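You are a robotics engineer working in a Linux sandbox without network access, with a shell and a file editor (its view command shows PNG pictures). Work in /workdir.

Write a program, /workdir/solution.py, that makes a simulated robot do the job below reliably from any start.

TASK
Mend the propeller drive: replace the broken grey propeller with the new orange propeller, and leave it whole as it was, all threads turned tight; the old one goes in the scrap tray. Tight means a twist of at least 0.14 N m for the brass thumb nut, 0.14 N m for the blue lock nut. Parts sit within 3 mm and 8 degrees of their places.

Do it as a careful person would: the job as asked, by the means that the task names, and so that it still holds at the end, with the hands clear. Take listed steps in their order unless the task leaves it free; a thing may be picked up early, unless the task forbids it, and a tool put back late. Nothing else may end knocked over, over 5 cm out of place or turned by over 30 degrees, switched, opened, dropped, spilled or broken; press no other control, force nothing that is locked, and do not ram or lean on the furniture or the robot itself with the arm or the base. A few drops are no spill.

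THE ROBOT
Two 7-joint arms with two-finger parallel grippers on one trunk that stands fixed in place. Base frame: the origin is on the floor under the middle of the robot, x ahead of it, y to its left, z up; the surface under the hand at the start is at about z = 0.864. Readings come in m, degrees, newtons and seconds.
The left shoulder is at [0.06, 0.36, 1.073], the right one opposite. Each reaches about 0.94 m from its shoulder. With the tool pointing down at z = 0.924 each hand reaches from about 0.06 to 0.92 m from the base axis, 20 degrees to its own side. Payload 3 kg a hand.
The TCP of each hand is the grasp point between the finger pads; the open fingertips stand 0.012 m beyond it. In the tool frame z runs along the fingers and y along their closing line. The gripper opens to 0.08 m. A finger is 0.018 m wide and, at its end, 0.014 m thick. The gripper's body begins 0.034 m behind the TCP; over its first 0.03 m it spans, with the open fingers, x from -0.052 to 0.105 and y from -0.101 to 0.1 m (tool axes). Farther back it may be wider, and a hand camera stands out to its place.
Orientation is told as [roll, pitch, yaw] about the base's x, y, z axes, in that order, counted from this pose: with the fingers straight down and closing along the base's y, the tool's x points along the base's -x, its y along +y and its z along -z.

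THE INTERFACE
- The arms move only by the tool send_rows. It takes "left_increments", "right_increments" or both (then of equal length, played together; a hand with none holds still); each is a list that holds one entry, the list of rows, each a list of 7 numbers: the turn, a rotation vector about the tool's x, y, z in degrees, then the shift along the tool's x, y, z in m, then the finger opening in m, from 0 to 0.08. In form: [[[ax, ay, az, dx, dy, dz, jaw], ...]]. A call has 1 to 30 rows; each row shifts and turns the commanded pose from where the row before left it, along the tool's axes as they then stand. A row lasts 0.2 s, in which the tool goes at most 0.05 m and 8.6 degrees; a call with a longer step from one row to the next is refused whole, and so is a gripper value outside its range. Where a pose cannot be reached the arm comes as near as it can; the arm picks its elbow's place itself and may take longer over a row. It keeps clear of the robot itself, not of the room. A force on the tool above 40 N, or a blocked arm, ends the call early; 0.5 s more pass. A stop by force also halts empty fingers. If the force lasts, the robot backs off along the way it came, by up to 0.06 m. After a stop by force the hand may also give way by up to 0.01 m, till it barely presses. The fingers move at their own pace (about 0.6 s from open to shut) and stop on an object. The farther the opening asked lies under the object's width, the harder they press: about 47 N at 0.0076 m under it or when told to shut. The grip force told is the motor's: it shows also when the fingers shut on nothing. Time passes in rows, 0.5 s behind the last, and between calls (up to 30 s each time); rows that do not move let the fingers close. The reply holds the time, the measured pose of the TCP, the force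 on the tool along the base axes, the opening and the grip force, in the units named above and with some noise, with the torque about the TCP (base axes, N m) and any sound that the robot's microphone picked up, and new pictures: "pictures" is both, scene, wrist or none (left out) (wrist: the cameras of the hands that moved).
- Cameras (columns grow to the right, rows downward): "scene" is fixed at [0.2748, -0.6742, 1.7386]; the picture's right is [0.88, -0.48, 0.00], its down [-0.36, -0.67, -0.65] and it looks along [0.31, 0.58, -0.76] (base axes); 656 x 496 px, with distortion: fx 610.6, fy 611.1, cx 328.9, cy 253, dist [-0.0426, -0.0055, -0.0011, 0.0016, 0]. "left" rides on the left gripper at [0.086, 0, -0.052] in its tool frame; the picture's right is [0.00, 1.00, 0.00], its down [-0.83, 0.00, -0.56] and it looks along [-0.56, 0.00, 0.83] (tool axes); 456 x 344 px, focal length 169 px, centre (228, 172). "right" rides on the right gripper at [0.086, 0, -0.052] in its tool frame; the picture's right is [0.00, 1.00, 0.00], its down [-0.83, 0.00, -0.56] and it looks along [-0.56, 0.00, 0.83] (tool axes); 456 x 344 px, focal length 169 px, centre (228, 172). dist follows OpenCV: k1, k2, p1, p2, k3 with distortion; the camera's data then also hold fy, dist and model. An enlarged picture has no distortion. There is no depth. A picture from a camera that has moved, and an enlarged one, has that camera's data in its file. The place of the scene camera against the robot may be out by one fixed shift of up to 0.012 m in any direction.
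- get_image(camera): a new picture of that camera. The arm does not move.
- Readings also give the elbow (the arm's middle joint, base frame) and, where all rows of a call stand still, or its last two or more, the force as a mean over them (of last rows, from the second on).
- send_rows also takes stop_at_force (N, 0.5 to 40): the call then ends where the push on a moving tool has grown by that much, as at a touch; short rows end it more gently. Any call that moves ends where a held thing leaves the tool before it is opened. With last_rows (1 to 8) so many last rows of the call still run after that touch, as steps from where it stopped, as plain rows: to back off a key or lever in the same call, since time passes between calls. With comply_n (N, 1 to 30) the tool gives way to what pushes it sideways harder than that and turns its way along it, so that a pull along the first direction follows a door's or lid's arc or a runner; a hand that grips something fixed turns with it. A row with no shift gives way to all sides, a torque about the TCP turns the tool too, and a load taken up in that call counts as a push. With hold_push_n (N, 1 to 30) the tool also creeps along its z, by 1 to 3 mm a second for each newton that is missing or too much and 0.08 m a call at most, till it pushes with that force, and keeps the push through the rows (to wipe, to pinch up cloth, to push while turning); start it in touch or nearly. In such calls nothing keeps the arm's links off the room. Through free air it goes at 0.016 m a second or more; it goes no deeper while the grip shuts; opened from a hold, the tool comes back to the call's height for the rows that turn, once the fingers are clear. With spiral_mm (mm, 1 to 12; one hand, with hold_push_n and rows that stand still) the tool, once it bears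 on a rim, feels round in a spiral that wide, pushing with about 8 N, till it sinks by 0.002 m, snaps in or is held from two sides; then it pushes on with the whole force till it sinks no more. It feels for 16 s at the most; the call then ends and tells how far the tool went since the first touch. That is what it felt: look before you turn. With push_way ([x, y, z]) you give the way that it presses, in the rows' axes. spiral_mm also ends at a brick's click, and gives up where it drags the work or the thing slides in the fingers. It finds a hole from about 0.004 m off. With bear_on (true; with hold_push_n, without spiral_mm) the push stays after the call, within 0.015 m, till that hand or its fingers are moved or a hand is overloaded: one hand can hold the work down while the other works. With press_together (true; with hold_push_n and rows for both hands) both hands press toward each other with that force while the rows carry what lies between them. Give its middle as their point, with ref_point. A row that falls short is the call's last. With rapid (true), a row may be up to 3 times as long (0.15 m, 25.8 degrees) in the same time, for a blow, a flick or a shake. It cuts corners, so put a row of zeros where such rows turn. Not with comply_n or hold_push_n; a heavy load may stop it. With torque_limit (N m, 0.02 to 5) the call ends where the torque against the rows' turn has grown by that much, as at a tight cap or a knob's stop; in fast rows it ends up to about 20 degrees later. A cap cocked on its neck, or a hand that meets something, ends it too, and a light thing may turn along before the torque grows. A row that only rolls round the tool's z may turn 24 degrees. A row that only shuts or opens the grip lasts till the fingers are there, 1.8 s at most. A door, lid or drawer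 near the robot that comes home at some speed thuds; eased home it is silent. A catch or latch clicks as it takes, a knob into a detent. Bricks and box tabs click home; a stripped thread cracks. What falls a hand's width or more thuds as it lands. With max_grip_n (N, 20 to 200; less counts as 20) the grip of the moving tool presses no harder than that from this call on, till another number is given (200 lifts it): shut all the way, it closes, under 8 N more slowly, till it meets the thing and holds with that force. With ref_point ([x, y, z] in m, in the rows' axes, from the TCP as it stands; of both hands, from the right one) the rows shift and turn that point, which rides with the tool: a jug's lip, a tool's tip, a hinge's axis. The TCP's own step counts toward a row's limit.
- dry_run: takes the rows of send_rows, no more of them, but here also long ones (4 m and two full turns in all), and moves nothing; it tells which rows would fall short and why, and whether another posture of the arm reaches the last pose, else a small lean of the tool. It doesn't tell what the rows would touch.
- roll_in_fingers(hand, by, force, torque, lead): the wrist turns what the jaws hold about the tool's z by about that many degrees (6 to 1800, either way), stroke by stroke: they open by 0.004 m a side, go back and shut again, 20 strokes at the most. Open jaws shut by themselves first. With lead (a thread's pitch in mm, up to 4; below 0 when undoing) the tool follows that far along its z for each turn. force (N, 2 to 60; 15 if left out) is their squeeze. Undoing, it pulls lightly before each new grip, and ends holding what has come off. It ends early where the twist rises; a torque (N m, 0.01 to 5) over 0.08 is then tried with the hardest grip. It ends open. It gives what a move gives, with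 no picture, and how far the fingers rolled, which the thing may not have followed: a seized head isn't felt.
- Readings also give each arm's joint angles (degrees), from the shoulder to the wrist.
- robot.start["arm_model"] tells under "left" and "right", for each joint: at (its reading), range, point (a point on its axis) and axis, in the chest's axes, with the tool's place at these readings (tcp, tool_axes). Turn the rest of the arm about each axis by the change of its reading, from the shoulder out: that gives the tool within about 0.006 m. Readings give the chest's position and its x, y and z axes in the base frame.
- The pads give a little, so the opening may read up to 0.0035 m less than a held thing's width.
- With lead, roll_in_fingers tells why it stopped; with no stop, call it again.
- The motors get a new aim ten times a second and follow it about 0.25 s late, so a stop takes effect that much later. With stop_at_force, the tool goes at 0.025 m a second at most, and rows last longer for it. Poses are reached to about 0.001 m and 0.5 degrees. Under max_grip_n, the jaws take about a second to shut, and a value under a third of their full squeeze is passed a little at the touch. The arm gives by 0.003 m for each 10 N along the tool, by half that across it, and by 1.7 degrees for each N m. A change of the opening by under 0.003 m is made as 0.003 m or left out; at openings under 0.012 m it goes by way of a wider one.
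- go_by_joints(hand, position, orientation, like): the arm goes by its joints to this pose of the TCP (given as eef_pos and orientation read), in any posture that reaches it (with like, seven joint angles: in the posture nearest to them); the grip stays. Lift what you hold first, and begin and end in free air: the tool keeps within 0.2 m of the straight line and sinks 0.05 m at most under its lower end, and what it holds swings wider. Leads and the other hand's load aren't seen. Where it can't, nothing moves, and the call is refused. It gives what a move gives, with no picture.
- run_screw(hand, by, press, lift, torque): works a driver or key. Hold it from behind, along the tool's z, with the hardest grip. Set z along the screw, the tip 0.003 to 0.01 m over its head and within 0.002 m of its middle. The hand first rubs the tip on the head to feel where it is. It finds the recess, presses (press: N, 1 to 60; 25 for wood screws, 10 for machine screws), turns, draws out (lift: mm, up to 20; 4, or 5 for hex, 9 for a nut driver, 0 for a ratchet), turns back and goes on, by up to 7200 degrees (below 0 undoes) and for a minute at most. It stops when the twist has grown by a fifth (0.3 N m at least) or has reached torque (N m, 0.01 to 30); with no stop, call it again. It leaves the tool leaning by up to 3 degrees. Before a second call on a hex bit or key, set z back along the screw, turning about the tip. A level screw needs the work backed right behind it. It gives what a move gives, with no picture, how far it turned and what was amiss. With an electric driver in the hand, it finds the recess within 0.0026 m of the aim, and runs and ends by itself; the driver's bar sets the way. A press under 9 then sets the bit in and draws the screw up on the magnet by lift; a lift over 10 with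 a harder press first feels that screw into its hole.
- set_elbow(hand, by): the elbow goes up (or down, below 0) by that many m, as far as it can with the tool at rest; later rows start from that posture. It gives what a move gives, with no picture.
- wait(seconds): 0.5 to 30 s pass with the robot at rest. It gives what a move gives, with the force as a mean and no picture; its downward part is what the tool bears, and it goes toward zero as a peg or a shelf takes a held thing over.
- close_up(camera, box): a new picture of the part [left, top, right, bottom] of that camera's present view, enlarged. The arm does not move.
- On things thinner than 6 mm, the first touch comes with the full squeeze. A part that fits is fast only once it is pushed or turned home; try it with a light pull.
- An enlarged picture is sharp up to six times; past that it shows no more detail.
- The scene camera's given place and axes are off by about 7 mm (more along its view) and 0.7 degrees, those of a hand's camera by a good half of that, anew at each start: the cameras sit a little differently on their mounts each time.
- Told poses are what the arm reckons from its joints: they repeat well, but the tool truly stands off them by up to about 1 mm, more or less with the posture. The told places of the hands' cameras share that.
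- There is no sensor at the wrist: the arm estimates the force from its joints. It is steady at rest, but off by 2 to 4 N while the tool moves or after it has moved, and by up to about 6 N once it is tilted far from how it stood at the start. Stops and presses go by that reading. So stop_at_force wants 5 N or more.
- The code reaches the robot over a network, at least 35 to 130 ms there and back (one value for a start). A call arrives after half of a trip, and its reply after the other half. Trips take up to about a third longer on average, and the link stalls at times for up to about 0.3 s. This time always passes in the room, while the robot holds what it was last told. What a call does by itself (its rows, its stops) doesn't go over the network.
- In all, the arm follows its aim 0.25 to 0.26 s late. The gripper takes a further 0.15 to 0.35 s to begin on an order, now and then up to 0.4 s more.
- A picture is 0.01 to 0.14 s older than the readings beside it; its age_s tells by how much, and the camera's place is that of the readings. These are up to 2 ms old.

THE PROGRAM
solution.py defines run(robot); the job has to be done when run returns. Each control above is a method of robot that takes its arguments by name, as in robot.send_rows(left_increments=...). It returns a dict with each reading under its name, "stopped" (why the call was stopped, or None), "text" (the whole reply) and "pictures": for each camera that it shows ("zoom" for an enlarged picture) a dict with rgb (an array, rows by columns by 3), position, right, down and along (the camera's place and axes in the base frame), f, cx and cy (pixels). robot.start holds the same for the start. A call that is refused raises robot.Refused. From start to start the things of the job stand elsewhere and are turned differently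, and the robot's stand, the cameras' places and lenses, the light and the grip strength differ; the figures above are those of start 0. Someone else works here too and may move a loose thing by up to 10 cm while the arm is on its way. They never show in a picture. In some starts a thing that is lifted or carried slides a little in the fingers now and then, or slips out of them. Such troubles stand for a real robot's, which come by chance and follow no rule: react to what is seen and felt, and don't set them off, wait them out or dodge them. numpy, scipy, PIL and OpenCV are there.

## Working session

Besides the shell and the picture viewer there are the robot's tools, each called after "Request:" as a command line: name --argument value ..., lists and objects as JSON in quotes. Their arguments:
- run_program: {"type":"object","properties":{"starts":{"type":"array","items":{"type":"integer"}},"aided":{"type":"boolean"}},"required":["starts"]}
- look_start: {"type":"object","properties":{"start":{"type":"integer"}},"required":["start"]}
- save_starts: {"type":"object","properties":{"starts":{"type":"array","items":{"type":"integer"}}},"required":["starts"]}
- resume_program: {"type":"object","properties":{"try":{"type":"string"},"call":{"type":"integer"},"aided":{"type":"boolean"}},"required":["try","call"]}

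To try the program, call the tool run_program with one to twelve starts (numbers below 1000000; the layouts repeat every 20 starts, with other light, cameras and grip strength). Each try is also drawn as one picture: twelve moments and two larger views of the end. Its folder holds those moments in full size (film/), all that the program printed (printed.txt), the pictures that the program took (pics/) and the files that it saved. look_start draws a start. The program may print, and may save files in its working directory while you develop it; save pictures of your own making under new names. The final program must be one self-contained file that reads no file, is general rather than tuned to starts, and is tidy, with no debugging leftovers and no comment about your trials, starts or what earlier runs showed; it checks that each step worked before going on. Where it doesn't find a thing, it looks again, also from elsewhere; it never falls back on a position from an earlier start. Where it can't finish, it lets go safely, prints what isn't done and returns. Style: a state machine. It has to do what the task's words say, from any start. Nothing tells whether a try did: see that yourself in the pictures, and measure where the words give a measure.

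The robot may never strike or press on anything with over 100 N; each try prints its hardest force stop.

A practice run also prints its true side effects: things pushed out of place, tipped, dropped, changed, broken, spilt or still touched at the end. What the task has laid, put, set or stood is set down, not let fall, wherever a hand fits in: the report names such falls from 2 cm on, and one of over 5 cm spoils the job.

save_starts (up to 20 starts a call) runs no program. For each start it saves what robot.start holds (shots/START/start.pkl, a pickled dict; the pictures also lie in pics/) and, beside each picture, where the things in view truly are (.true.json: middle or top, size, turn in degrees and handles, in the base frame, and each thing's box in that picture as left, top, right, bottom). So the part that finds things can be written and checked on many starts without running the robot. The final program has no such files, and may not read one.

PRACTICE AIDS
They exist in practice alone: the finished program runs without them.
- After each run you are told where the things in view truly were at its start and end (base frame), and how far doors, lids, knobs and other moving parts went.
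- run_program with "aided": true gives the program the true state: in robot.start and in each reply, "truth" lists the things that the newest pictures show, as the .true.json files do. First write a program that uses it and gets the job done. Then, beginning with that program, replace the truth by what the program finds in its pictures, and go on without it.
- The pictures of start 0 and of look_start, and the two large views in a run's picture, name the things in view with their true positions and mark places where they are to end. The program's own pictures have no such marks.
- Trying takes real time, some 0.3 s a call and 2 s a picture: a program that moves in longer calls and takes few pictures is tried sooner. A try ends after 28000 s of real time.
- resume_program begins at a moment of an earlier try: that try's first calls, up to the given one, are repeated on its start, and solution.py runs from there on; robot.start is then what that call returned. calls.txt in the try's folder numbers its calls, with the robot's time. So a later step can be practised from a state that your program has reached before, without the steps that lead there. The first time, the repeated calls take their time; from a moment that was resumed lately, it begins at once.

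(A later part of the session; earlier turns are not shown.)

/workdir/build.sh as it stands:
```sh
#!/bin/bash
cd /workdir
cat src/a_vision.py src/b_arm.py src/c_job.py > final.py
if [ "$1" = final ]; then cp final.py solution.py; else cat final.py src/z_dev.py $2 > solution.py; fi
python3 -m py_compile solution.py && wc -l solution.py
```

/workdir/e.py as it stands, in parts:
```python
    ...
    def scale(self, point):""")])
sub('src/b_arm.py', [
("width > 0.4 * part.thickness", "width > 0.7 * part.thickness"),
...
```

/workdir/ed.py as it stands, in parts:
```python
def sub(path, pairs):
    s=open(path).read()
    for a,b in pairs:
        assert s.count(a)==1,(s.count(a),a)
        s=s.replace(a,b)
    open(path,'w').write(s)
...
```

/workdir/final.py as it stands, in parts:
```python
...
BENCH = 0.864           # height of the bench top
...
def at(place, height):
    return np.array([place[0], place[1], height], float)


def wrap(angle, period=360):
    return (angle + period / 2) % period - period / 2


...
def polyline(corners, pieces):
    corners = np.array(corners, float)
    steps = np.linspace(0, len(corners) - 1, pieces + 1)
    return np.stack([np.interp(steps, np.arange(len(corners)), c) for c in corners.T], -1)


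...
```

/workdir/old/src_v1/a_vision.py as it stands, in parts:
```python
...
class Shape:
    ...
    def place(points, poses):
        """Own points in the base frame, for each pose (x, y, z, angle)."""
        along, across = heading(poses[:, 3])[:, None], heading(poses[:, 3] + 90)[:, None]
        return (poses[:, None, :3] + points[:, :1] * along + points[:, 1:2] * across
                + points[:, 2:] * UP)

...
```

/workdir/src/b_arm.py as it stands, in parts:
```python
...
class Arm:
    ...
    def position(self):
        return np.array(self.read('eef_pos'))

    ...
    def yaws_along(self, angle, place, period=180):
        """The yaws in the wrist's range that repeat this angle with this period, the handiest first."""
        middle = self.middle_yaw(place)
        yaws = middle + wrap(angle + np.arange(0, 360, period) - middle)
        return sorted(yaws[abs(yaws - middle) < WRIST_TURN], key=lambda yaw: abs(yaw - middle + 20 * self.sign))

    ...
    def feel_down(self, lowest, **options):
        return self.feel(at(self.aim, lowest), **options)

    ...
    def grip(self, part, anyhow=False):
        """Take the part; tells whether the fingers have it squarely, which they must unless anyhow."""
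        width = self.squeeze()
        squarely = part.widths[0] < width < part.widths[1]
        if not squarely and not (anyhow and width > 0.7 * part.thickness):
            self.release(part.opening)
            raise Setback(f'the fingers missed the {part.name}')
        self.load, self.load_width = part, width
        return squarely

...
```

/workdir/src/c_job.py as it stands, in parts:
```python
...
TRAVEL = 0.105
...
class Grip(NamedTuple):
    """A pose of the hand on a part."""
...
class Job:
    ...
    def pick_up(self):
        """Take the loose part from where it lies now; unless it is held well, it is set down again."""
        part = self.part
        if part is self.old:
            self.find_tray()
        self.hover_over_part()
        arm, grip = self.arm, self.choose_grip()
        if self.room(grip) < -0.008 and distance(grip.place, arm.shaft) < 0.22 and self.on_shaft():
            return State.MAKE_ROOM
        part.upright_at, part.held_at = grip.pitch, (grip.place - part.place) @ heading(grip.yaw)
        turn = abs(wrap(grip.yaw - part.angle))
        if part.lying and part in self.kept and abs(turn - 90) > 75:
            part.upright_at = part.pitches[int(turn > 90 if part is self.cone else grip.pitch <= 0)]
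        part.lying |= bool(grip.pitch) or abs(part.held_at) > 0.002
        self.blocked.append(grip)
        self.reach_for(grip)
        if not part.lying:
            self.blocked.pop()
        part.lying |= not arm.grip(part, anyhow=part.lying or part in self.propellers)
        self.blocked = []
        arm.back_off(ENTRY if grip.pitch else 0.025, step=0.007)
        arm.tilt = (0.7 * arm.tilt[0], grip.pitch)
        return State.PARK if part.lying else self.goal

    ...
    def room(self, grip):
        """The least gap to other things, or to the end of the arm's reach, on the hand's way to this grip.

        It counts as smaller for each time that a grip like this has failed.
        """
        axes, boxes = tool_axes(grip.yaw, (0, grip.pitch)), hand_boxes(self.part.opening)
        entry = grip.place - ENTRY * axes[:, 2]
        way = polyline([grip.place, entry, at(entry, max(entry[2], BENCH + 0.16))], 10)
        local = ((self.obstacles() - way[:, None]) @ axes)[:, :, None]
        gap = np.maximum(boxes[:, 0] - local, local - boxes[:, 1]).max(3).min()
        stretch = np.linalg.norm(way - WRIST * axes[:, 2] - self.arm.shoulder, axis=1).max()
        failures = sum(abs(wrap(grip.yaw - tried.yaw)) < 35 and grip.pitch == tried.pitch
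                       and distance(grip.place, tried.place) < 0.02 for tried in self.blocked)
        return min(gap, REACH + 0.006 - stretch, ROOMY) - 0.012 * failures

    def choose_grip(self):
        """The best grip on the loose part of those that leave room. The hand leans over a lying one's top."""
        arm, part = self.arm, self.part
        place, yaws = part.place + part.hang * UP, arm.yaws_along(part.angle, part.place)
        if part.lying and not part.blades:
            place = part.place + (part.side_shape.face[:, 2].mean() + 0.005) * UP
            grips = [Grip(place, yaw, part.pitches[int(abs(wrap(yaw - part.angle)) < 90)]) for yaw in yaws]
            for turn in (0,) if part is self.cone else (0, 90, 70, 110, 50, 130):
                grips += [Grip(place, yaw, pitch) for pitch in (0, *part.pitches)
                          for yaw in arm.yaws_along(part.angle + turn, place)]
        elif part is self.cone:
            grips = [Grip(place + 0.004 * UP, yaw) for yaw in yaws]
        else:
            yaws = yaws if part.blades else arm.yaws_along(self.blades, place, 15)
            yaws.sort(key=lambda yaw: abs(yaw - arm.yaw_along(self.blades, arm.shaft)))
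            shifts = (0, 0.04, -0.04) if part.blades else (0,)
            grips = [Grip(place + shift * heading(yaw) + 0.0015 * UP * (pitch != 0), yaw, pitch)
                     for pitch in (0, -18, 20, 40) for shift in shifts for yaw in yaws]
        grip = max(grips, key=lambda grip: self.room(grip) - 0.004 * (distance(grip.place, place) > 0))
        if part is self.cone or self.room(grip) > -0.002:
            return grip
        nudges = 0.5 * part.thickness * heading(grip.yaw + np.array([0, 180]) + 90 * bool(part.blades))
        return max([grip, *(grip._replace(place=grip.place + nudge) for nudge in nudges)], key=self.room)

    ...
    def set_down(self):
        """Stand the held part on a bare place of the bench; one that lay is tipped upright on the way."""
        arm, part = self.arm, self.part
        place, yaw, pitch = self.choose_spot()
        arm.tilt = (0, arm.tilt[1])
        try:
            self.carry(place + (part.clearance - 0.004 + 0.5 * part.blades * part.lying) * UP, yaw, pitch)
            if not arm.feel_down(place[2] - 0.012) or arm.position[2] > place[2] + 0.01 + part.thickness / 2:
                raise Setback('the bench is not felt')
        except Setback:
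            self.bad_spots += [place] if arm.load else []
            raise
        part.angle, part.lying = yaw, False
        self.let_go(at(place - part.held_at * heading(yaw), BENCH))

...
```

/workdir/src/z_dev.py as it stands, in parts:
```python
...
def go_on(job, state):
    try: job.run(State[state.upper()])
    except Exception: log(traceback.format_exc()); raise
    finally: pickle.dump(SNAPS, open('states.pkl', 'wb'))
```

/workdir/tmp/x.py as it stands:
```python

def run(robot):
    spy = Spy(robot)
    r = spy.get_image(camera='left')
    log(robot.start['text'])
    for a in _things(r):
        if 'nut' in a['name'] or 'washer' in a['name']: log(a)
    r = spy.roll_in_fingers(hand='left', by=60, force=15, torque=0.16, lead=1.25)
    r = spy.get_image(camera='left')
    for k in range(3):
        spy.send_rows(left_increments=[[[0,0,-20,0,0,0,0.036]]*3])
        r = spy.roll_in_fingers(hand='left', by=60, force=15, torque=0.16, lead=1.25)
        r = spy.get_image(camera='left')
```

```bash
cd /workdir && sed -n 588,606p src/c_job.py; cat src/z_dev.py; cat mkx.py ed.py show.sh pm2.py drops.py
```

```text
        for other in self.kept:
            if other is not part and other.place is not None:
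                apart = 0.22 if self.cone in (other, part) else 0.075
                lack += 2 * np.maximum(apart - distance(places, other.place), 0)
        others, grips = KDTree(self.obstacles()[:, :2]), []
        for place in places[np.argsort(from_drive + 5 * lack)[:400]]:
            if part in self.rings and not part.upright_at:
                yaws = sorted(arm.yaws_along(arm.yaw, place, 15), key=lambda yaw: abs(yaw - arm.yaw))
            else:
                yaws = arm.yaws_along(90, place) + arm.yaws_along(0, place)
            for yaw in yaws:
                spine = place + np.linspace(-part.blades, part.blades, 11)[:, None] * heading(yaw)
                free = [self.bench.bare_at(spine), others.query(spine[:, :2])[0],
                        *(distance(spine, spot) - 0.05 for spot in self.bad_spots)]
                if np.min(free) > part.radius + 0.015:
                    grips.append(Grip(place + part.hang * UP + part.held_at * heading(yaw), yaw, part.upright_at))
                    if self.room(grips[-1]) >= ROOMY:
                        return grips[-1]
        if not grips:


# ---- development harness
import pickle, sys, traceback
DEV = dict(save=True)
_log = open('log.txt', 'w')
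def log(*a):
    print(*a, file=_log); _log.flush()
def _things(r):
    t = r.get('truth')
    if isinstance(t, dict): t = t.get('things', t)
    return t or []
SHORT = {'new orange propeller': 'new', 'spinner cone': 'cone', 'broken grey propeller': 'old', 'blue lock nut': 'blue', 'brass thumb nut': 'brass', 'propeller washer': 'washer', 'scrap tray': 'tray', 'propeller leaflet': 'leaf'}
class Spy:
    def __init__(s, robot):
        s._r = robot; s.n = 0; s.known = {}; s.pics = 0; s.state = ''
    def __getattr__(s, name):
        f = getattr(s._r, name)
        if name in ('start', 'Refused'): return f
        def call(**kw):
            s.n += 1
            r = f(**kw)
            h = kw.get('hand') or kw.get('camera') or ('left' if 'left_increments' in kw else 'right')
            if name in ('get_image', 'close_up'):
                s.pics += 1; p = list(r['pictures'].values())[0]; nm = 'p%03d_%s' % (s.pics, s.state)
                if DEV['save']: pickle.dump({'pic': p, 'truth': r.get('truth')}, open(nm + '.pkl', 'wb'))
                log('  #%d %s %s %s' % (s.n, name, h, nm))
            else:
                rows = kw.get(h + '_increments'); o = {k: v for k, v in kw.items() if 'increments' not in k}
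                extra = [x for x in r['text'].split('\n') if not x.startswith(('t:', 'left_', 'right_', 'chest', 'left joints allow', 'right joints allow'))]
                extra = [x.replace('; the commanded pose now lies on the row\'s line, as far along as the tool got', '').replace('the force on the tool changed by as much as was asked', 'TOUCH') for x in extra]
                log('  #%d t%.0f %s %s n%d p%s o%s F%s w%.4f g%.0f J%s %s %s' % (s.n, r['t'], name[:4], h[0], len(rows[0]) if rows else 0, r[h + '_eef_pos'], r[h + '_orientation'], r[h + '_contact_force'], r[h + '_width'], r[h + '_grasp_force'], '/'.join('%.0f' % x for x in r[h + '_joint angles']), o or '', extra or ''))
            for a in _things(r):
                k = SHORT.get(a['name'])
                if k and 'centre' in a:
                    v = (a['centre'], a.get('yaw'), a.get('tilt'))
                    if s.known.get(k) != v: s.known[k] = v; log('        TRUE', k, *v)
            return r
        return call
LYING = []
_locate, _slot = locate, slot_angle
def locate(views, shape, centre, reach, *a, **k):
    m = _locate(views, shape, centre, reach, *a, **k)
    name = [n for n, v in globals().items() if v is shape and n.endswith('SHAPE')] or ['prop' if shape.turn_step else 'ring']
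    if shape.faint: LYING.append(m); return m
    log('     LOCATE', name[0], np.round(m.place, 4), 'ang %.1f col %.2f edge %.2f' % (m.angle, m.colour, m.edges))
    return m
def slot_angle(*a):
    r = _slot(*a); log('     SLOT %.1f %.2f' % r); return r
def _wrap_state(name):
    f = getattr(Job, name)
    def g(self):
        self.robot.state = name + ('_' + self.part.name.split()[0] if self.part else '')
        log('STATE', name, self.part and self.part.name, 'call', self.robot.n); snapshot(self, name)
        try: return f(self)
        except Setback as e: log('SETBACK', e); raise
    setattr(Job, name, g)
for _s in State:
    if _s is not State.DONE: _wrap_state(_s.name.lower())
_examine = Job.examine
def _ex(self, place, **k):
    LYING.clear(); r = _examine(self, place, **k)
    if LYING: m = best(LYING); log('     LYING', np.round(m.place, 4), 'ang %.1f col %.2f edge %.2f' % (m.angle, m.colour, m.edges), '->', r[1] is not None, self.part.lying)
    return r
Job.examine = _ex
def _logged(name):
    f = getattr(Job, name)
    def g(self):
        r = f(self); log('     POSTURE', np.round(r[0], 3), np.round(r[1:]), 'room %.3f' % self.room(r)); return r
    setattr(Job, name, g)
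_logged('choose_grip'); _logged('choose_spot')
_feel_top = Job.feel_top
def _ft(self):
    z = _feel_top(self); log('     TOP %s %.4f seated %s shaft %s' % (self.part.name, z, self.part.seated_top, np.round(self.arm.shaft, 4))); return z
Job.feel_top = _ft
def run(robot):
    spy = Spy(robot); job = Job(spy)
    try: job.run()
    except Exception: log(traceback.format_exc()); raise
    finally: pickle.dump(SNAPS, open('states.pkl', 'wb'))
    log('lens', [np.round(a.lens_shift * 1000, 1) for a in job.arms])
SNAPS = {}
_PARTS = ['cone', 'blue', 'brass', 'washer', 'old', 'new']
def _enc(job, v):
    if isinstance(v, Part): return ('@part', [n for n in _PARTS if getattr(job, n) is v][0])
    if isinstance(v, Arm): return ('@arm', job.arms.index(v))
    if isinstance(v, BenchMap): return ('@bench', _enc(job, v.bare))
    if isinstance(v, State): return ('@state', v.name)
    if isinstance(v, Grip): return ('@grip', [_enc(job, x) for x in v])
    if isinstance(v, Found): return ('@found', [_enc(job, x) for x in v])
    if isinstance(v, np.ndarray): return ('@array', v.tolist()) if v.size < 100 else ('@big', v.shape, v.astype(np.float16).tobytes())
    if isinstance(v, (list, tuple)): return ('@' + type(v).__name__, [_enc(job, x) for x in v])
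    if isinstance(v, np.generic): return v.item()
    return v
def _dec(job, v):
    if not isinstance(v, tuple): return v
    t = v[0]
    if t == '@part': return getattr(job, v[1])
    if t == '@arm': return job.arms[v[1]]
    if t == '@bench':
        b = BenchMap.__new__(BenchMap); b.bare = _dec(job, v[1]); b.ends = np.arange(-0.9, 0.9, 0.004)[(b.bare > 0).any(0)][[0, -1]]; b.places = grid(np.arange(0.4, 1.0, 0.004), np.arange(-0.9, 0.9, 0.004), [BENCH]).reshape(150, 450, 3); return b
    if t == '@state': return State[v[1]]
    if t == '@grip': return Grip(*[_dec(job, x) for x in v[1]])
    if t == '@found': return Found(*[_dec(job, x) for x in v[1]])
    if t == '@array': return np.array(v[1])
    if t == '@big': return np.frombuffer(v[2], np.float16).astype(float).reshape(v[1])
    return {'@list': list, '@tuple': tuple}[t](_dec(job, x) for x in v[1])
def snapshot(job, state):
    e = lambda o, skip: {k: _enc(job, v) for k, v in o.__dict__.items() if k not in skip}
    import zlib
    SNAPS[job.robot.n, state] = zlib.compress(pickle.dumps(dict(job=e(job, ['robot', 'arms'] + _PARTS), arms=[e(a, ['robot', 'reply']) for a in job.arms],
        parts={n: {k: _enc(job, v) for k, v in getattr(job, n).__dict__.items() if k in ('seated_top', 'place', 'angle', 'lying', 'loose', 'upright_at', 'held_at')} for n in _PARTS})))
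def restore(robot, blob, call):
    import zlib, base64
    d = pickle.loads(zlib.decompress(base64.b64decode(blob)))
    spy = Spy(robot); spy.n = call
    init = Arm.__init__
    def bare(self, r, side): self.robot, self.side, self.reply = r, side, r.start
    Arm.__init__ = bare; job = Job(spy); Arm.__init__ = init
    for a, s in zip(job.arms, d['arms']): a.__dict__.update({k: _dec(job, v) for k, v in s.items()})
    job.__dict__.update({k: _dec(job, v) for k, v in d['job'].items()})
    if isinstance(job.bench, tuple):
        job.bench = _dec(job, ('@bench', _enc(job, job.bench[1].reshape(150, 450))))
    for n, s in d['parts'].items(): getattr(job, n).__dict__.update({k: _dec(job, v) for k, v in s.items()})
    return job
def go_on(job, state):
    try: job.run(State[state.upper()])
    except Exception: log(traceback.format_exc()); raise
    finally: pickle.dump(SNAPS, open('states.pkl', 'wb'))
import sys, pickle, base64, subprocess
# mkx.py run call state < body   (body uses job, robot)
run, call, state = sys.argv[1], int(sys.argv[2]), sys.argv[3]
snaps = pickle.load(open(f'runs/{run}/states.pkl','rb'))
blob = base64.b64encode(snaps[call, state]).decode()
body = sys.stdin.read()
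open('tmp/x.py','w').write(f"\ndef run(robot):\n    job = restore(robot, '{blob}', {call})\n    try:\n" + ''.join('        '+l+'\n' for l in body.splitlines()) + "    except Exception: log(traceback.format_exc()); raise\n    finally: pickle.dump(SNAPS, open('states.pkl', 'wb'))\n")
subprocess.run(['./build.sh','dev','tmp/x.py'])
def sub(path, pairs):
    s=open(path).read()
    for a,b in pairs:
        assert s.count(a)==1,(s.count(a),a)
        s=s.replace(a,b)
    open(path,'w').write(s)
def between(path, a, b, new):
    s=open(path).read(); assert s.count(a)==1,(s.count(a),a); i=s.index(a); j=s.index(b,i)
    open(path,'w').write(s[:i]+new+s[j:])
#!/bin/bash
# show.sh run from to : compact log lines between call numbers
awk -v a=$2 -v b=$3 '{ if (match($0,/^  #[0-9]+/)) n=substr($0,4,RLENGTH-3)+0; if (n>=a && n<=b) print }' runs/$1/log.txt | sed -e 's/send //' -e "s/{'max_grip_n': 200}//" -e "s/{'stop_at_force': \([0-9]*\)}/S\1/" -e "s/stopped in row/row/" -e "s/ (left hand)//" -e "s/; the commanded pose is now the measured one//" -e 's/^ *//' -e 's/, /,/g' | sed -e "s# J[-0-9]*/[-0-9/]*/\([-0-9]*\) # J\1 #" | cut -c1-${4:-190}
import sys, pickle, glob, cv2, numpy as np
ims=[]
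for a in sys.argv[1:]:
    run,n=a.split(':')
    f=glob.glob(f'runs/{run}/p{int(n):03d}_*.pkl')[0]
    im=pickle.load(open(f,'rb'))['pic']['rgb'][:,:,::-1]
    im=cv2.resize(np.ascontiguousarray(im),(456,344)); cv2.putText(im,a,(4,16),0,0.5,(0,255,0),1); ims.append(im)
while len(ims)%3: ims.append(np.zeros_like(ims[0]))
cv2.imwrite('v.png',np.vstack([np.hstack(ims[i:i+3]) for i in range(0,len(ims),3)]))
import sys,glob,re
SH={'new':'new','spinner':'cone','old':'old','blue':'blue','brass':'brass','washer':'washer'}
for f in sorted(sum([glob.glob(f'runs/{a}*/log.txt') for a in sys.argv[1:]],[]),key=lambda f:(f[5:8],int(re.search(r'start(\d+)',f)[1]))):
    L=open(f).read().split('\n'); 
    for i,l in enumerate(L):
        m=re.match(r'SETBACK the (\w+).* slipped',l)
        if not m: continue
        k=SH[m[1]]; st=[x for x in L[:i] if x.startswith('STATE')][-1].split()[1]
        p=re.search(r' p\[(.*?)\]',[x for x in L[:i] if ' send ' in x][-1])[1]
        true=None; seq=[]; first=True
        for x in L[max(0,i-8):]:
            if x.startswith('        TRUE '+k) and first: true=x.strip()[6+len(k):]
            if x is l or x==l and not seq: seq.append(''); continue
            if not seq: continue
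            if x.startswith('STATE'):
                s=x.split()[1]
                if s in('pick_up','next_step','give_up','seat','take_off'): first=False
                if s in('next_step','give_up','mount','scrap','clear'): seq.append(s); break
                if s!='recover': seq.append(s[:4])
            if x.startswith('SETBACK'):
                seq.append('!'+x.split(' ',2)[2][-18:].replace(' ','_'))
                if 'slipped' in x: break
        print(f[5:-8],k,st,'@',' '.join('%.2f'%float(v) for v in p.split(',')),'->',true,' '.join(seq[:9]), seq[-1] if len(seq)>9 else '')
```

```bash
cd /workdir && ls runs | tail -20; ls runs/034_start9 | head -20; grep -n -v "^ *[0-9]* *send\|^$" runs/034_start9/printed.txt | tail -60 | cut -c1-200
```

```text
031_start61
031_start62
031_start63
032_start53
032_start56
032_start58
032_start61
033_start56
034_start0
034_start1
034_start10
034_start11
034_start2
034_start3
034_start4
034_start5
034_start6
034_start7
034_start8
034_start9
calls.txt
film
film.png
log.txt
p001_survey.pkl
p002_survey.pkl
p003_measure.pkl
p004_measure.pkl
p005_measure.pkl
p006_measure.pkl
p007_measure.pkl
p008_park_spinner.pkl
p009_search_blue.pkl
p010_search_blue.pkl
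p011_pick_up_blue.pkl
p012_search_blue.pkl
p013_search_blue.pkl
p014_search_brass.pkl
p015_search_brass.pkl
p016_search_brass.pkl
1:PARK: the blue lock nut slipped out of the fingers
2:PARK: the blue lock nut slipped out of the fingers
3:PARK: the brass thumb nut slipped out of the fingers
4:PICK_UP: the brass thumb nut slipped out of the fingers
5:PARK: the washer slipped out of the fingers
6:MOUNT: the spinner cone slipped out of the fingers
7:PICK_UP: the left arm does not reach its aim
8:The spinner cone lies too near to the propeller: that is taken off first.
9:PICK_UP: the left arm does not reach its aim
10:PICK_UP: the left arm does not reach its aim
11:PARK: the spinner cone is not where it was
12:The spinner cone is nowhere in sight.
13:Not done: take off the spinner cone; fit the new propeller; fit the washer; fit the brass thumb nut; fit the blue lock nut; fit the spinner cone
```

```bash
cd /workdir && grep -n "STATE\|SETBACK\|POSTURE\|TRUE cone\|LYING" runs/034_start9/log.txt | tail -60 | cut -c1-170
```

```text
1214:        TRUE cone [0.69, 0.126, 0.913] -64.0 117
1215:STATE park spinner cone call 820
1216:     POSTURE [0.656 0.796 0.904] [-90.  60.] room 0.005
1218:        TRUE cone [0.689, 0.125, 1.082] -64.0 117
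1221:        TRUE cone [0.699, 0.138, 1.082] -174.0 117
1224:        TRUE cone [0.657, 0.804, 1.084] -175.0 117
1226:        TRUE cone [0.657, 0.81, 1.098] 171.0 56
1228:        TRUE cone [0.658, 0.811, 0.939] 171.0 56
1230:        TRUE cone [0.657, 0.811, 0.908] 171.0 56
1233:        TRUE cone [0.647, 0.937, 0.888] -165.0 111
1235:        TRUE cone [0.647, 0.939, 0.888] -166.0 106
1241:     LYING [0.6852 0.7872 0.864 ] ang 117.0 col 0.10 edge 0.17 -> False False
1242:SETBACK the spinner cone is not where it was
1243:STATE recover spinner cone call 834
1248:STATE search spinner cone call 838
1257:     LYING [0.6514 0.5839 0.864 ] ang 330.5 col 0.31 edge 0.17 -> False False
1267:     LYING [0.5143 0.5342 0.864 ] ang 20.6 col 0.51 edge 0.34 -> False False
1272:     LYING [0.5265 0.5807 0.864 ] ang 49.3 col 0.47 edge 0.41 -> False False
1277:     LYING [0.5175 0.6909 0.864 ] ang 30.4 col 0.48 edge 0.32 -> False False
1285:     LYING [0.5252 0.5138 0.864 ] ang 95.4 col 0.45 edge 0.40 -> False False
1290:     LYING [0.5089 0.7329 0.864 ] ang 346.8 col 0.58 edge 0.12 -> False False
1295:     LYING [0.5252 0.5131 0.864 ] ang 96.1 col 0.29 edge 0.39 -> False False
1303:     LYING [0.5167 0.667  0.864 ] ang 319.7 col 0.38 edge 0.28 -> False False
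1308:     LYING [0.6694 0.5674 0.864 ] ang 13.6 col 0.49 edge 0.08 -> False False
1317:     LYING [0.6598 0.5543 0.864 ] ang 75.9 col -0.06 edge 0.37 -> False False
1326:     LYING [0.9463 0.605  0.864 ] ang 176.6 col 0.47 edge 0.42 -> False False
1331:     LYING [0.6606 0.2877 0.868 ] ang 100.9 col 0.48 edge 0.45 -> False False
1334:     LYING [0.656  0.2894 0.868 ] ang 101.8 col 0.48 edge 0.43 -> False False
1337:     LYING [0.6239 0.327  0.868 ] ang 79.8 col 0.48 edge 0.29 -> False False
1340:     LYING [0.6588 0.4086 0.868 ] ang 274.6 col 0.48 edge 0.27 -> False False
1343:     LYING [0.6546 0.476  0.868 ] ang 170.5 col 0.48 edge 0.41 -> False False
1351:     LYING [0.5023 0.5236 0.864 ] ang -0.4 col 0.49 edge 0.25 -> False False
1356:     LYING [0.7064 0.5805 0.864 ] ang 311.5 col 0.21 edge 0.23 -> False False
1361:     LYING [0.5355 0.7074 0.864 ] ang 332.1 col 0.39 edge 0.25 -> False False
1369:     LYING [0.6716 0.5898 0.864 ] ang 252.2 col 0.61 edge 0.05 -> False False
1374:     LYING [0.4981 0.7536 0.864 ] ang -8.4 col 0.43 edge 0.34 -> False False
1379:     LYING [0.4982 0.4884 0.864 ] ang 37.5 col 0.07 edge 0.56 -> False False
1387:     LYING [0.6515 0.5862 0.864 ] ang 324.6 col 0.32 edge 0.17 -> False False
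1395:     LYING [0.6534 0.2435 0.868 ] ang 191.5 col 0.48 edge 0.42 -> False False
1400:     LYING [0.6064 0.0179 0.864 ] ang 80.1 col 0.32 edge 0.44 -> False False
1404:     LYING [0.6557 0.2455 0.868 ] ang 183.8 col 0.48 edge 0.44 -> False False
1407:     LYING [0.6604 0.3063 0.868 ] ang 78.4 col 0.48 edge 0.25 -> False False
1410:     LYING [0.6229 0.3983 0.868 ] ang 243.0 col 0.48 edge 0.31 -> False False
1413:     LYING [0.6607 0.4467 0.868 ] ang 284.2 col 0.48 edge 0.45 -> False False
1416:     LYING [0.6214 0.4448 0.868 ] ang 252.0 col 0.48 edge 0.42 -> False False
1424:     LYING [0.5313 0.4736 0.864 ] ang 86.2 col 0.38 edge 0.38 -> False False
1429:     LYING [0.5252 0.5775 0.864 ] ang 61.6 col 0.28 edge 0.45 -> False False
1434:     LYING [0.5299 0.6692 0.864 ] ang 94.0 col 0.37 edge 0.33 -> False False
1442:     LYING [0.4936 0.2998 0.864 ] ang 0.1 col 0.49 edge 0.30 -> False False
1447:     LYING [0.5324 0.2999 0.864 ] ang 96.6 col 0.39 edge 0.27 -> False False
1452:     LYING [0.5308 0.5386 0.864 ] ang 268.6 col 0.36 edge 0.35 -> False False
1455:     LYING [0.6691 0.2723 0.868 ] ang 303.4 col 0.48 edge 0.25 -> False False
1458:     LYING [0.6677 0.3283 0.868 ] ang 73.6 col 0.48 edge 0.29 -> False False
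1461:     LYING [0.6347 0.3844 0.868 ] ang -2.4 col 0.48 edge 0.28 -> False False
1464:     LYING [0.6688 0.4523 0.868 ] ang 283.2 col 0.48 edge 0.43 -> False False
1467:     LYING [0.6294 0.455  0.868 ] ang 254.7 col 0.48 edge 0.50 -> False False
1476:     LYING [0.6437 0.6004 0.864 ] ang 107.7 col 0.22 edge 0.21 -> False False
1486:     LYING [0.6004 0.0189 0.864 ] ang 178.5 col 0.41 edge 0.19 -> False False
1488:STATE give_up spinner cone call 922
1489:STATE clear spinner cone call 922
```

```bash
cd /workdir && cp -r src old/src_v6 && python3 - <<'E'
from ed import *
sub('src/c_job.py', [
("""        way = polyline([grip.place, entry, at(entry, max(entry[2], BENCH + 0.16))], 10)
""", """        way = polyline([grip.place, entry, at(entry, self.plate + TRAVEL if grip.pitch else BENCH + 0.16)], 10)
"""),
("""        turn = abs(wrap(grip.yaw - part.angle))
        if part.lying and part in self.kept and abs(turn - 90) > 75:
            part.upright_at = part.pitches[int(turn > 90 if part is self.cone else grip.pitch <= 0)]
""", """        in_line = abs(wrap(grip.yaw - part.angle, 180)) < 15
        if part.lying and in_line and (part in self.rings or part is self.cone and grip.pitch):
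            part.upright_at = part.pitches[int(grip.pitch <= 0)]
"""),
("""            for turn in (0,) if part is self.cone else (0, 90, 70, 110, 50, 130):
                grips += [Grip(place, yaw, pitch) for pitch in (0, *part.pitches)
                          for yaw in arm.yaws_along(part.angle + turn, place)]
""", """            grips += [Grip(place, yaw) for yaw in yaws]
            for turn in (0, 90, 70, 110, 50, 130) if part in self.rings else ():
                grips += [Grip(place, yaw, pitch) for pitch in (0, *part.pitches)
                          for yaw in arm.yaws_along(part.angle + turn, place)]
"""),
("""            if not arm.feel_down(place[2] - 0.012) or arm.position[2] > place[2] + 0.01 + part.thickness / 2:
""", """            if not arm.feel_down(BENCH + 0.002) or arm.position[2] > place[2] + 0.01 + part.thickness / 2:
"""),
])
sub('src/b_arm.py', [("(anyhow and width > 0.7 * part.thickness)", "(anyhow and width > 0.0025)")])
E
grep -n "STATE\|SETBACK\|POSTURE" runs/034_start10/log.txt | sed -n '/new prop/,$p' | head -40 | cut -c1-170; grep -n "STATE\|SETBACK\|POSTURE" runs/034_start9/log.txt | sed -n '/mount spinner/,$p' | head -60 | cut -c1-170
```

```text
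366:STATE pick_up new propeller call 265
376:     POSTURE [ 0.629 -0.28   0.901] [90.  0.] room 0.005
385:STATE mount new propeller call 278
391:SETBACK the new propeller slipped out of the fingers
392:STATE recover new propeller call 280
406:STATE search new propeller call 292
412:STATE pick_up new propeller call 296
421:     POSTURE [0.591 0.119 0.88 ] [-87.   0.] room 0.003
430:SETBACK the fingers missed the new propeller
431:STATE recover new propeller call 308
441:STATE search new propeller call 316
447:STATE pick_up new propeller call 320
456:     POSTURE [0.588 0.118 0.882] [-93. -18.] room 0.001
467:SETBACK the fingers missed the new propeller
468:STATE recover new propeller call 334
483:STATE search new propeller call 347
495:STATE pick_up new propeller call 354
505:     POSTURE [0.576 0.121 0.882] [-100.  -18.] room -0.013
513:SETBACK the left arm was stopped: stopped in row 1 (left hand): the force on the tool passed its limit at 40 N (the readings are from after the stop); the commanded p
514:STATE recover new propeller call 367
530:STATE search new propeller call 380
542:STATE pick_up new propeller call 387
552:     POSTURE [0.579 0.12  0.882] [66. 40.] room 0.002
564:SETBACK the fingers missed the new propeller
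565:STATE recover new propeller call 403
575:STATE search new propeller call 412
585:STATE pick_up new propeller call 417
595:     POSTURE [0.528 0.059 0.881] [-128.   40.] room 0.005
606:SETBACK the fingers missed the new propeller
607:STATE recover new propeller call 432
616:STATE search new propeller call 440
638:STATE pick_up new propeller call 449
648:     POSTURE [0.652 0.359 0.885] [-90.  40.] room -0.002
660:STATE park new propeller call 464
661:     POSTURE [0.816 0.364 0.878] [90. 40.] room 0.005
695:SETBACK the new propeller is not where it was
696:STATE recover new propeller call 483
705:STATE search new propeller call 491
818:STATE give_up new propeller call 543
819:STATE clear new propeller call 543
764:STATE mount spinner cone call 530
767:SETBACK the spinner cone slipped out of the fingers
768:STATE recover spinner cone call 531
779:STATE search spinner cone call 539
807:STATE pick_up spinner cone call 550
814:     POSTURE [0.699 0.13  0.899] [-159.  -32.] room -0.002
817:SETBACK the left arm does not reach its aim
818:STATE recover spinner cone call 555
828:STATE search spinner cone call 563
855:STATE pick_up spinner cone call 574
862:     POSTURE [0.699 0.13  0.899] [-159.  -32.] room -0.014
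863:STATE make_room spinner cone call 577
864:STATE next_step None call 577
865:STATE take_off blue lock nut call 577
945:STATE park blue lock nut call 644
946:     POSTURE [0.768 0.452 0.877] [70.  0.] room 0.005
961:STATE next_step blue lock nut call 653
962:STATE take_off brass thumb nut call 653
1037:STATE park brass thumb nut call 712
1038:     POSTURE [0.76  0.372 0.877] [70.  0.] room 0.005
1054:STATE next_step brass thumb nut call 721
1055:STATE take_off washer call 721
1076:STATE park washer call 734
1077:     POSTURE [0.672 0.58  0.877] [-90.   0.] room 0.005
1092:STATE next_step washer call 743
1093:STATE take_off new propeller call 743
1111:STATE park new propeller call 757
1112:     POSTURE [ 0.56  -0.14   0.878] [90.  0.] room 0.005
1133:STATE next_step new propeller call 772
1137:STATE pick_up spinner cone call 775
1144:     POSTURE [0.699 0.129 0.899] [-159.  -32.] room -0.002
1147:SETBACK the left arm does not reach its aim
1148:STATE recover spinner cone call 780
1158:STATE search spinner cone call 788
1168:STATE pick_up spinner cone call 793
1175:     POSTURE [0.699 0.129 0.899] [-159.  -32.] room -0.015
1178:SETBACK the left arm does not reach its aim
1179:STATE recover spinner cone call 798
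1189:STATE search spinner cone call 806
1199:STATE pick_up spinner cone call 811
1206:     POSTURE [0.698 0.129 0.899] [21.  0.] room -0.022
1215:STATE park spinner cone call 820
1216:     POSTURE [0.656 0.796 0.904] [-90.  60.] room 0.005
1242:SETBACK the spinner cone is not where it was
1243:STATE recover spinner cone call 834
1248:STATE search spinner cone call 838
1488:STATE give_up spinner cone call 922
1489:STATE clear spinner cone call 922
```

```bash
cd /workdir && python3 mkx.py 034_start9 550 pick_up <<'E'
go_on(job, 'pick_up')
E
```

```text
1633 solution.py
```

Request:
resume_program --try "034_start9" --call 550 --aided true

```text
start 9: the program ran to its end; ended at 1821 s after 498 calls; force stops 0; side effects: none; picture: runs/035_start9/film.png
truly, at the start (base frame, m): new orange propeller middle [0.63, -0.28, 0.89], turned -90.0 degrees; spinner cone middle [0.675, 0.02, 1.013], turned -90.0 degrees; broken grey propeller middle [0.675, 0.038, 0.982], turned -90.0 degrees; scrap tray top [0.645, 0.36, 0.868], turned -90.0 degrees; scrap tray middle [0.645, 0.36, 0.875], turned -90.0 degrees; propeller leaflet middle [0.791, -0.315, 0.997], turned -84.0 degrees
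truly, at the end (base frame, m): new orange propeller middle [0.675, 0.02, 0.982], turned -86.0 degrees; spinner cone middle [0.675, 0.02, 1.013], turned 89.0 degrees; broken grey propeller middle [0.644, 0.381, 0.874], turned -90.0 degrees; scrap tray top [0.645, 0.36, 0.868], turned -90.0 degrees; scrap tray middle [0.645, 0.36, 0.875], turned -90.0 degrees; propeller leaflet middle [0.791, -0.315, 0.997], turned -84.0 degrees
truly, parts that move: upper right workbench drawer slides from 0 (shut) to 300 (open) mm: 0 at the start, 0 to 0 on the way, 0 at the end; lower right workbench drawer slides from 0 (shut) to 300 (open) mm: 0 at the start, 0 to 0 on the way, 0 at the end; vice jaw slides from 0 (shut) to 80 (open) mm: 0 at the start, 0 to 0 on the way, 0 at the end; upper left workbench drawer slides from 0 (shut) to 300 (open) mm: 0 at the start, 0 to 0 on the way, 0 at the end; lower left workbench drawer slides from 0 (shut) to 300 (open) mm: 0 at the start, 0 to 0 on the way, 0 at the end; vice handle turns from 0 (shut) to 7200 (open) degrees: 0 at the start, 0 to 0 on the way, 0 at the end
The spinner cone lies too near to the propeller: that is taken off first.
The propeller is replaced.
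```

```bash
cd /workdir && grep -n "STATE\|SETBACK\|POSTURE\|TRUE cone\|LYING" runs/035_start9/log.txt | cut -c1-150 | head -70
```

```text
1:STATE pick_up spinner cone call 550
4:        TRUE cone [0.691, 0.127, 0.888] -63.0 117
12:     LYING [0.6988 0.1297 0.864 ] ang 200.9 col 0.75 edge 0.69 -> True True
13:     POSTURE [0.699 0.13  0.899] [-159.    0.] room -0.048
14:STATE make_room spinner cone call 553
15:STATE next_step None call 553
16:STATE take_off blue lock nut call 553
85:STATE park blue lock nut call 620
86:     POSTURE [0.768 0.452 0.877] [70.  0.] room 0.005
99:STATE next_step blue lock nut call 629
100:STATE take_off brass thumb nut call 629
161:STATE park brass thumb nut call 688
162:     POSTURE [0.76  0.372 0.877] [70.  0.] room 0.005
175:     LYING [0.7524 0.3718 0.864 ] ang 168.9 col 0.89 edge 0.38 -> True False
176:STATE next_step brass thumb nut call 697
177:STATE take_off washer call 697
192:STATE park washer call 710
193:     POSTURE [0.672 0.58  0.877] [-90.   0.] room 0.005
206:STATE next_step washer call 719
207:STATE take_off new propeller call 719
225:STATE park new propeller call 733
226:     POSTURE [ 0.56  -0.14   0.878] [90.  0.] room 0.005
246:STATE next_step new propeller call 748
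250:STATE pick_up spinner cone call 751
256:     LYING [0.6986 0.1308 0.864 ] ang 200.8 col 0.76 edge 0.68 -> True True
257:     POSTURE [0.699 0.131 0.899] [-159.    0.] room -0.021
263:        TRUE cone [0.69, 0.127, 0.888] -63.0 117
265:        TRUE cone [0.69, 0.128, 0.913] -63.0 117
266:STATE park spinner cone call 760
267:     POSTURE [0.656 0.796 0.904] [-90.   0.] room 0.005
269:        TRUE cone [0.689, 0.127, 1.082] -63.0 117
272:        TRUE cone [0.698, 0.12, 1.082] 5.0 117
274:        TRUE cone [0.698, 0.121, 1.083] 6.0 117
276:        TRUE cone [0.656, 0.787, 0.924] 6.0 117
278:        TRUE cone [0.656, 0.786, 0.888] 6.0 117
287:     LYING [0.6552 0.7955 0.864 ] ang 267.8 col 0.53 edge 0.69 -> True False
294:     LYING [0.6547 0.7956 0.864 ] ang 269.0 col 0.87 edge 0.66 -> True True
295:STATE pick_up spinner cone call 775
301:     LYING [0.6537 0.7949 0.864 ] ang 269.5 col 0.92 edge 0.67 -> True True
302:     POSTURE [0.654 0.795 0.899] [-90.  60.] room 0.005
310:        TRUE cone [0.655, 0.785, 0.888] 6.0 117
312:        TRUE cone [0.654, 0.734, 0.917] 6.0 117
313:STATE park spinner cone call 786
314:     POSTURE [0.656 0.796 0.904] [ 90. -32.] room 0.005
316:        TRUE cone [0.654, 0.733, 1.082] 6.0 117
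318:        TRUE cone [0.654, 0.728, 1.095] -10.0 57
320:        TRUE cone [0.655, 0.757, 1.095] 171.0 57
323:        TRUE cone [0.658, 0.81, 1.095] 171.0 57
325:        TRUE cone [0.658, 0.806, 1.104] 166.0 25
327:        TRUE cone [0.658, 0.807, 0.945] 166.0 25
329:        TRUE cone [0.658, 0.807, 0.909] 166.0 25
332:        TRUE cone [0.657, 0.792, 0.903] 165.0 5
334:        TRUE cone [0.657, 0.79, 0.901] 165.0 0
354:STATE next_step spinner cone call 807
368:STATE pick_up new propeller call 820
379:     POSTURE [ 0.56  -0.14   0.879] [-90.   0.] room 0.005
387:STATE mount new propeller call 834
397:STATE seat new propeller call 840
404:STATE next_step new propeller call 844
405:STATE pick_up washer call 844
413:     POSTURE [0.673 0.58  0.877] [-90.   0.] room 0.005
422:STATE mount washer call 855
432:STATE seat washer call 861
440:STATE next_step washer call 866
441:STATE pick_up brass thumb nut call 866
450:     LYING [0.7528 0.3721 0.864 ] ang 352.4 col 0.86 edge 0.43 -> True False
451:     POSTURE [0.761 0.371 0.877] [-90.   0.] room 0.005
460:STATE mount brass thumb nut call 877
468:STATE seat brass thumb nut call 882
538:STATE next_step brass thumb nut call 936
```

```bash
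cd /workdir && python3 mkx.py 034_start10 296 pick_up <<'E'
go_on(job, 'pick_up')
E
```

```text
1633 solution.py
```

Request:
resume_program --try "034_start10" --call 296 --aided true

```text
start 10: the program ran to its end; ended at 752 s after 156 calls; force stops 2, the hardest at 40 N; side effects: none; picture: runs/036_start10/film.png
truly, at the start (base frame, m): new orange propeller middle [0.63, -0.28, 0.89], turned -90.0 degrees; spinner cone middle [0.675, 0.02, 1.013], turned -90.0 degrees; broken grey propeller middle [0.675, 0.039, 0.982], turned -90.0 degrees; scrap tray top [0.645, 0.36, 0.868], turned -90.0 degrees; scrap tray middle [0.645, 0.36, 0.875], turned -90.0 degrees
truly, at the end (base frame, m): new orange propeller middle [0.804, 0.362, 0.87], turned 86.0 degrees; propeller washer middle [0.769, 0.298, 0.866], turned -90.0 degrees; brass thumb nut middle [0.762, 0.224, 0.869], turned 51.0 degrees; blue lock nut middle [0.761, 0.452, 0.869], turned 98.0 degrees; spinner cone middle [0.665, 0.66, 0.901], turned -90.0 degrees; broken grey propeller middle [0.647, 0.38, 0.874], turned -90.0 degrees; scrap tray top [0.645, 0.363, 0.868], turned -90.0 degrees; scrap tray middle [0.645, 0.363, 0.875], turned -90.0 degrees; propeller leaflet middle [0.808, -0.35, 0.997], turned -95.0 degrees
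truly, parts that move: upper right workbench drawer slides from 0 (shut) to 300 (open) mm: 0 at the start, 0 to 0 on the way, 0 at the end; lower right workbench drawer slides from 0 (shut) to 300 (open) mm: 0 at the start, 0 to 0 on the way, 0 at the end; vice jaw slides from 0 (shut) to 80 (open) mm: 0 at the start, 0 to 0 on the way, 0 at the end; upper left workbench drawer slides from 0 (shut) to 300 (open) mm: 0 at the start, 0 to 0 on the way, 0 at the end; lower left workbench drawer slides from 0 (shut) to 300 (open) mm: 0 at the start, 0 to 0 on the way, 0 at the end; vice handle turns from 0 (shut) to 7200 (open) degrees: 0 at the start, 0 to 0 on the way, 0 at the end
PICK_UP: the new propeller slipped out of the fingers
PICK_UP: the left arm was stopped: stopped in row 1 (left hand): the force on the tool passed its limit at 40 N (the readings are from after the stop); the commanded pose is now the measured one
RECOVER: the left arm was stopped: stopped in row 1 (left hand): the force on the tool passed its limit at 40 N (the readings are from after the stop); the commanded pose is now the measured one
PICK_UP: the new propeller slipped out of the fingers
PARK: the bench is not felt
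PARK: the bench is not felt
PARK: there is no free place for the new propeller
PARK: there is no free place for the new propeller
Not done: fit the new propeller; fit the washer; fit the brass thumb nut; fit the blue lock nut; fit the spinner cone
GIVE_UP: there is no free place for the new propeller
```

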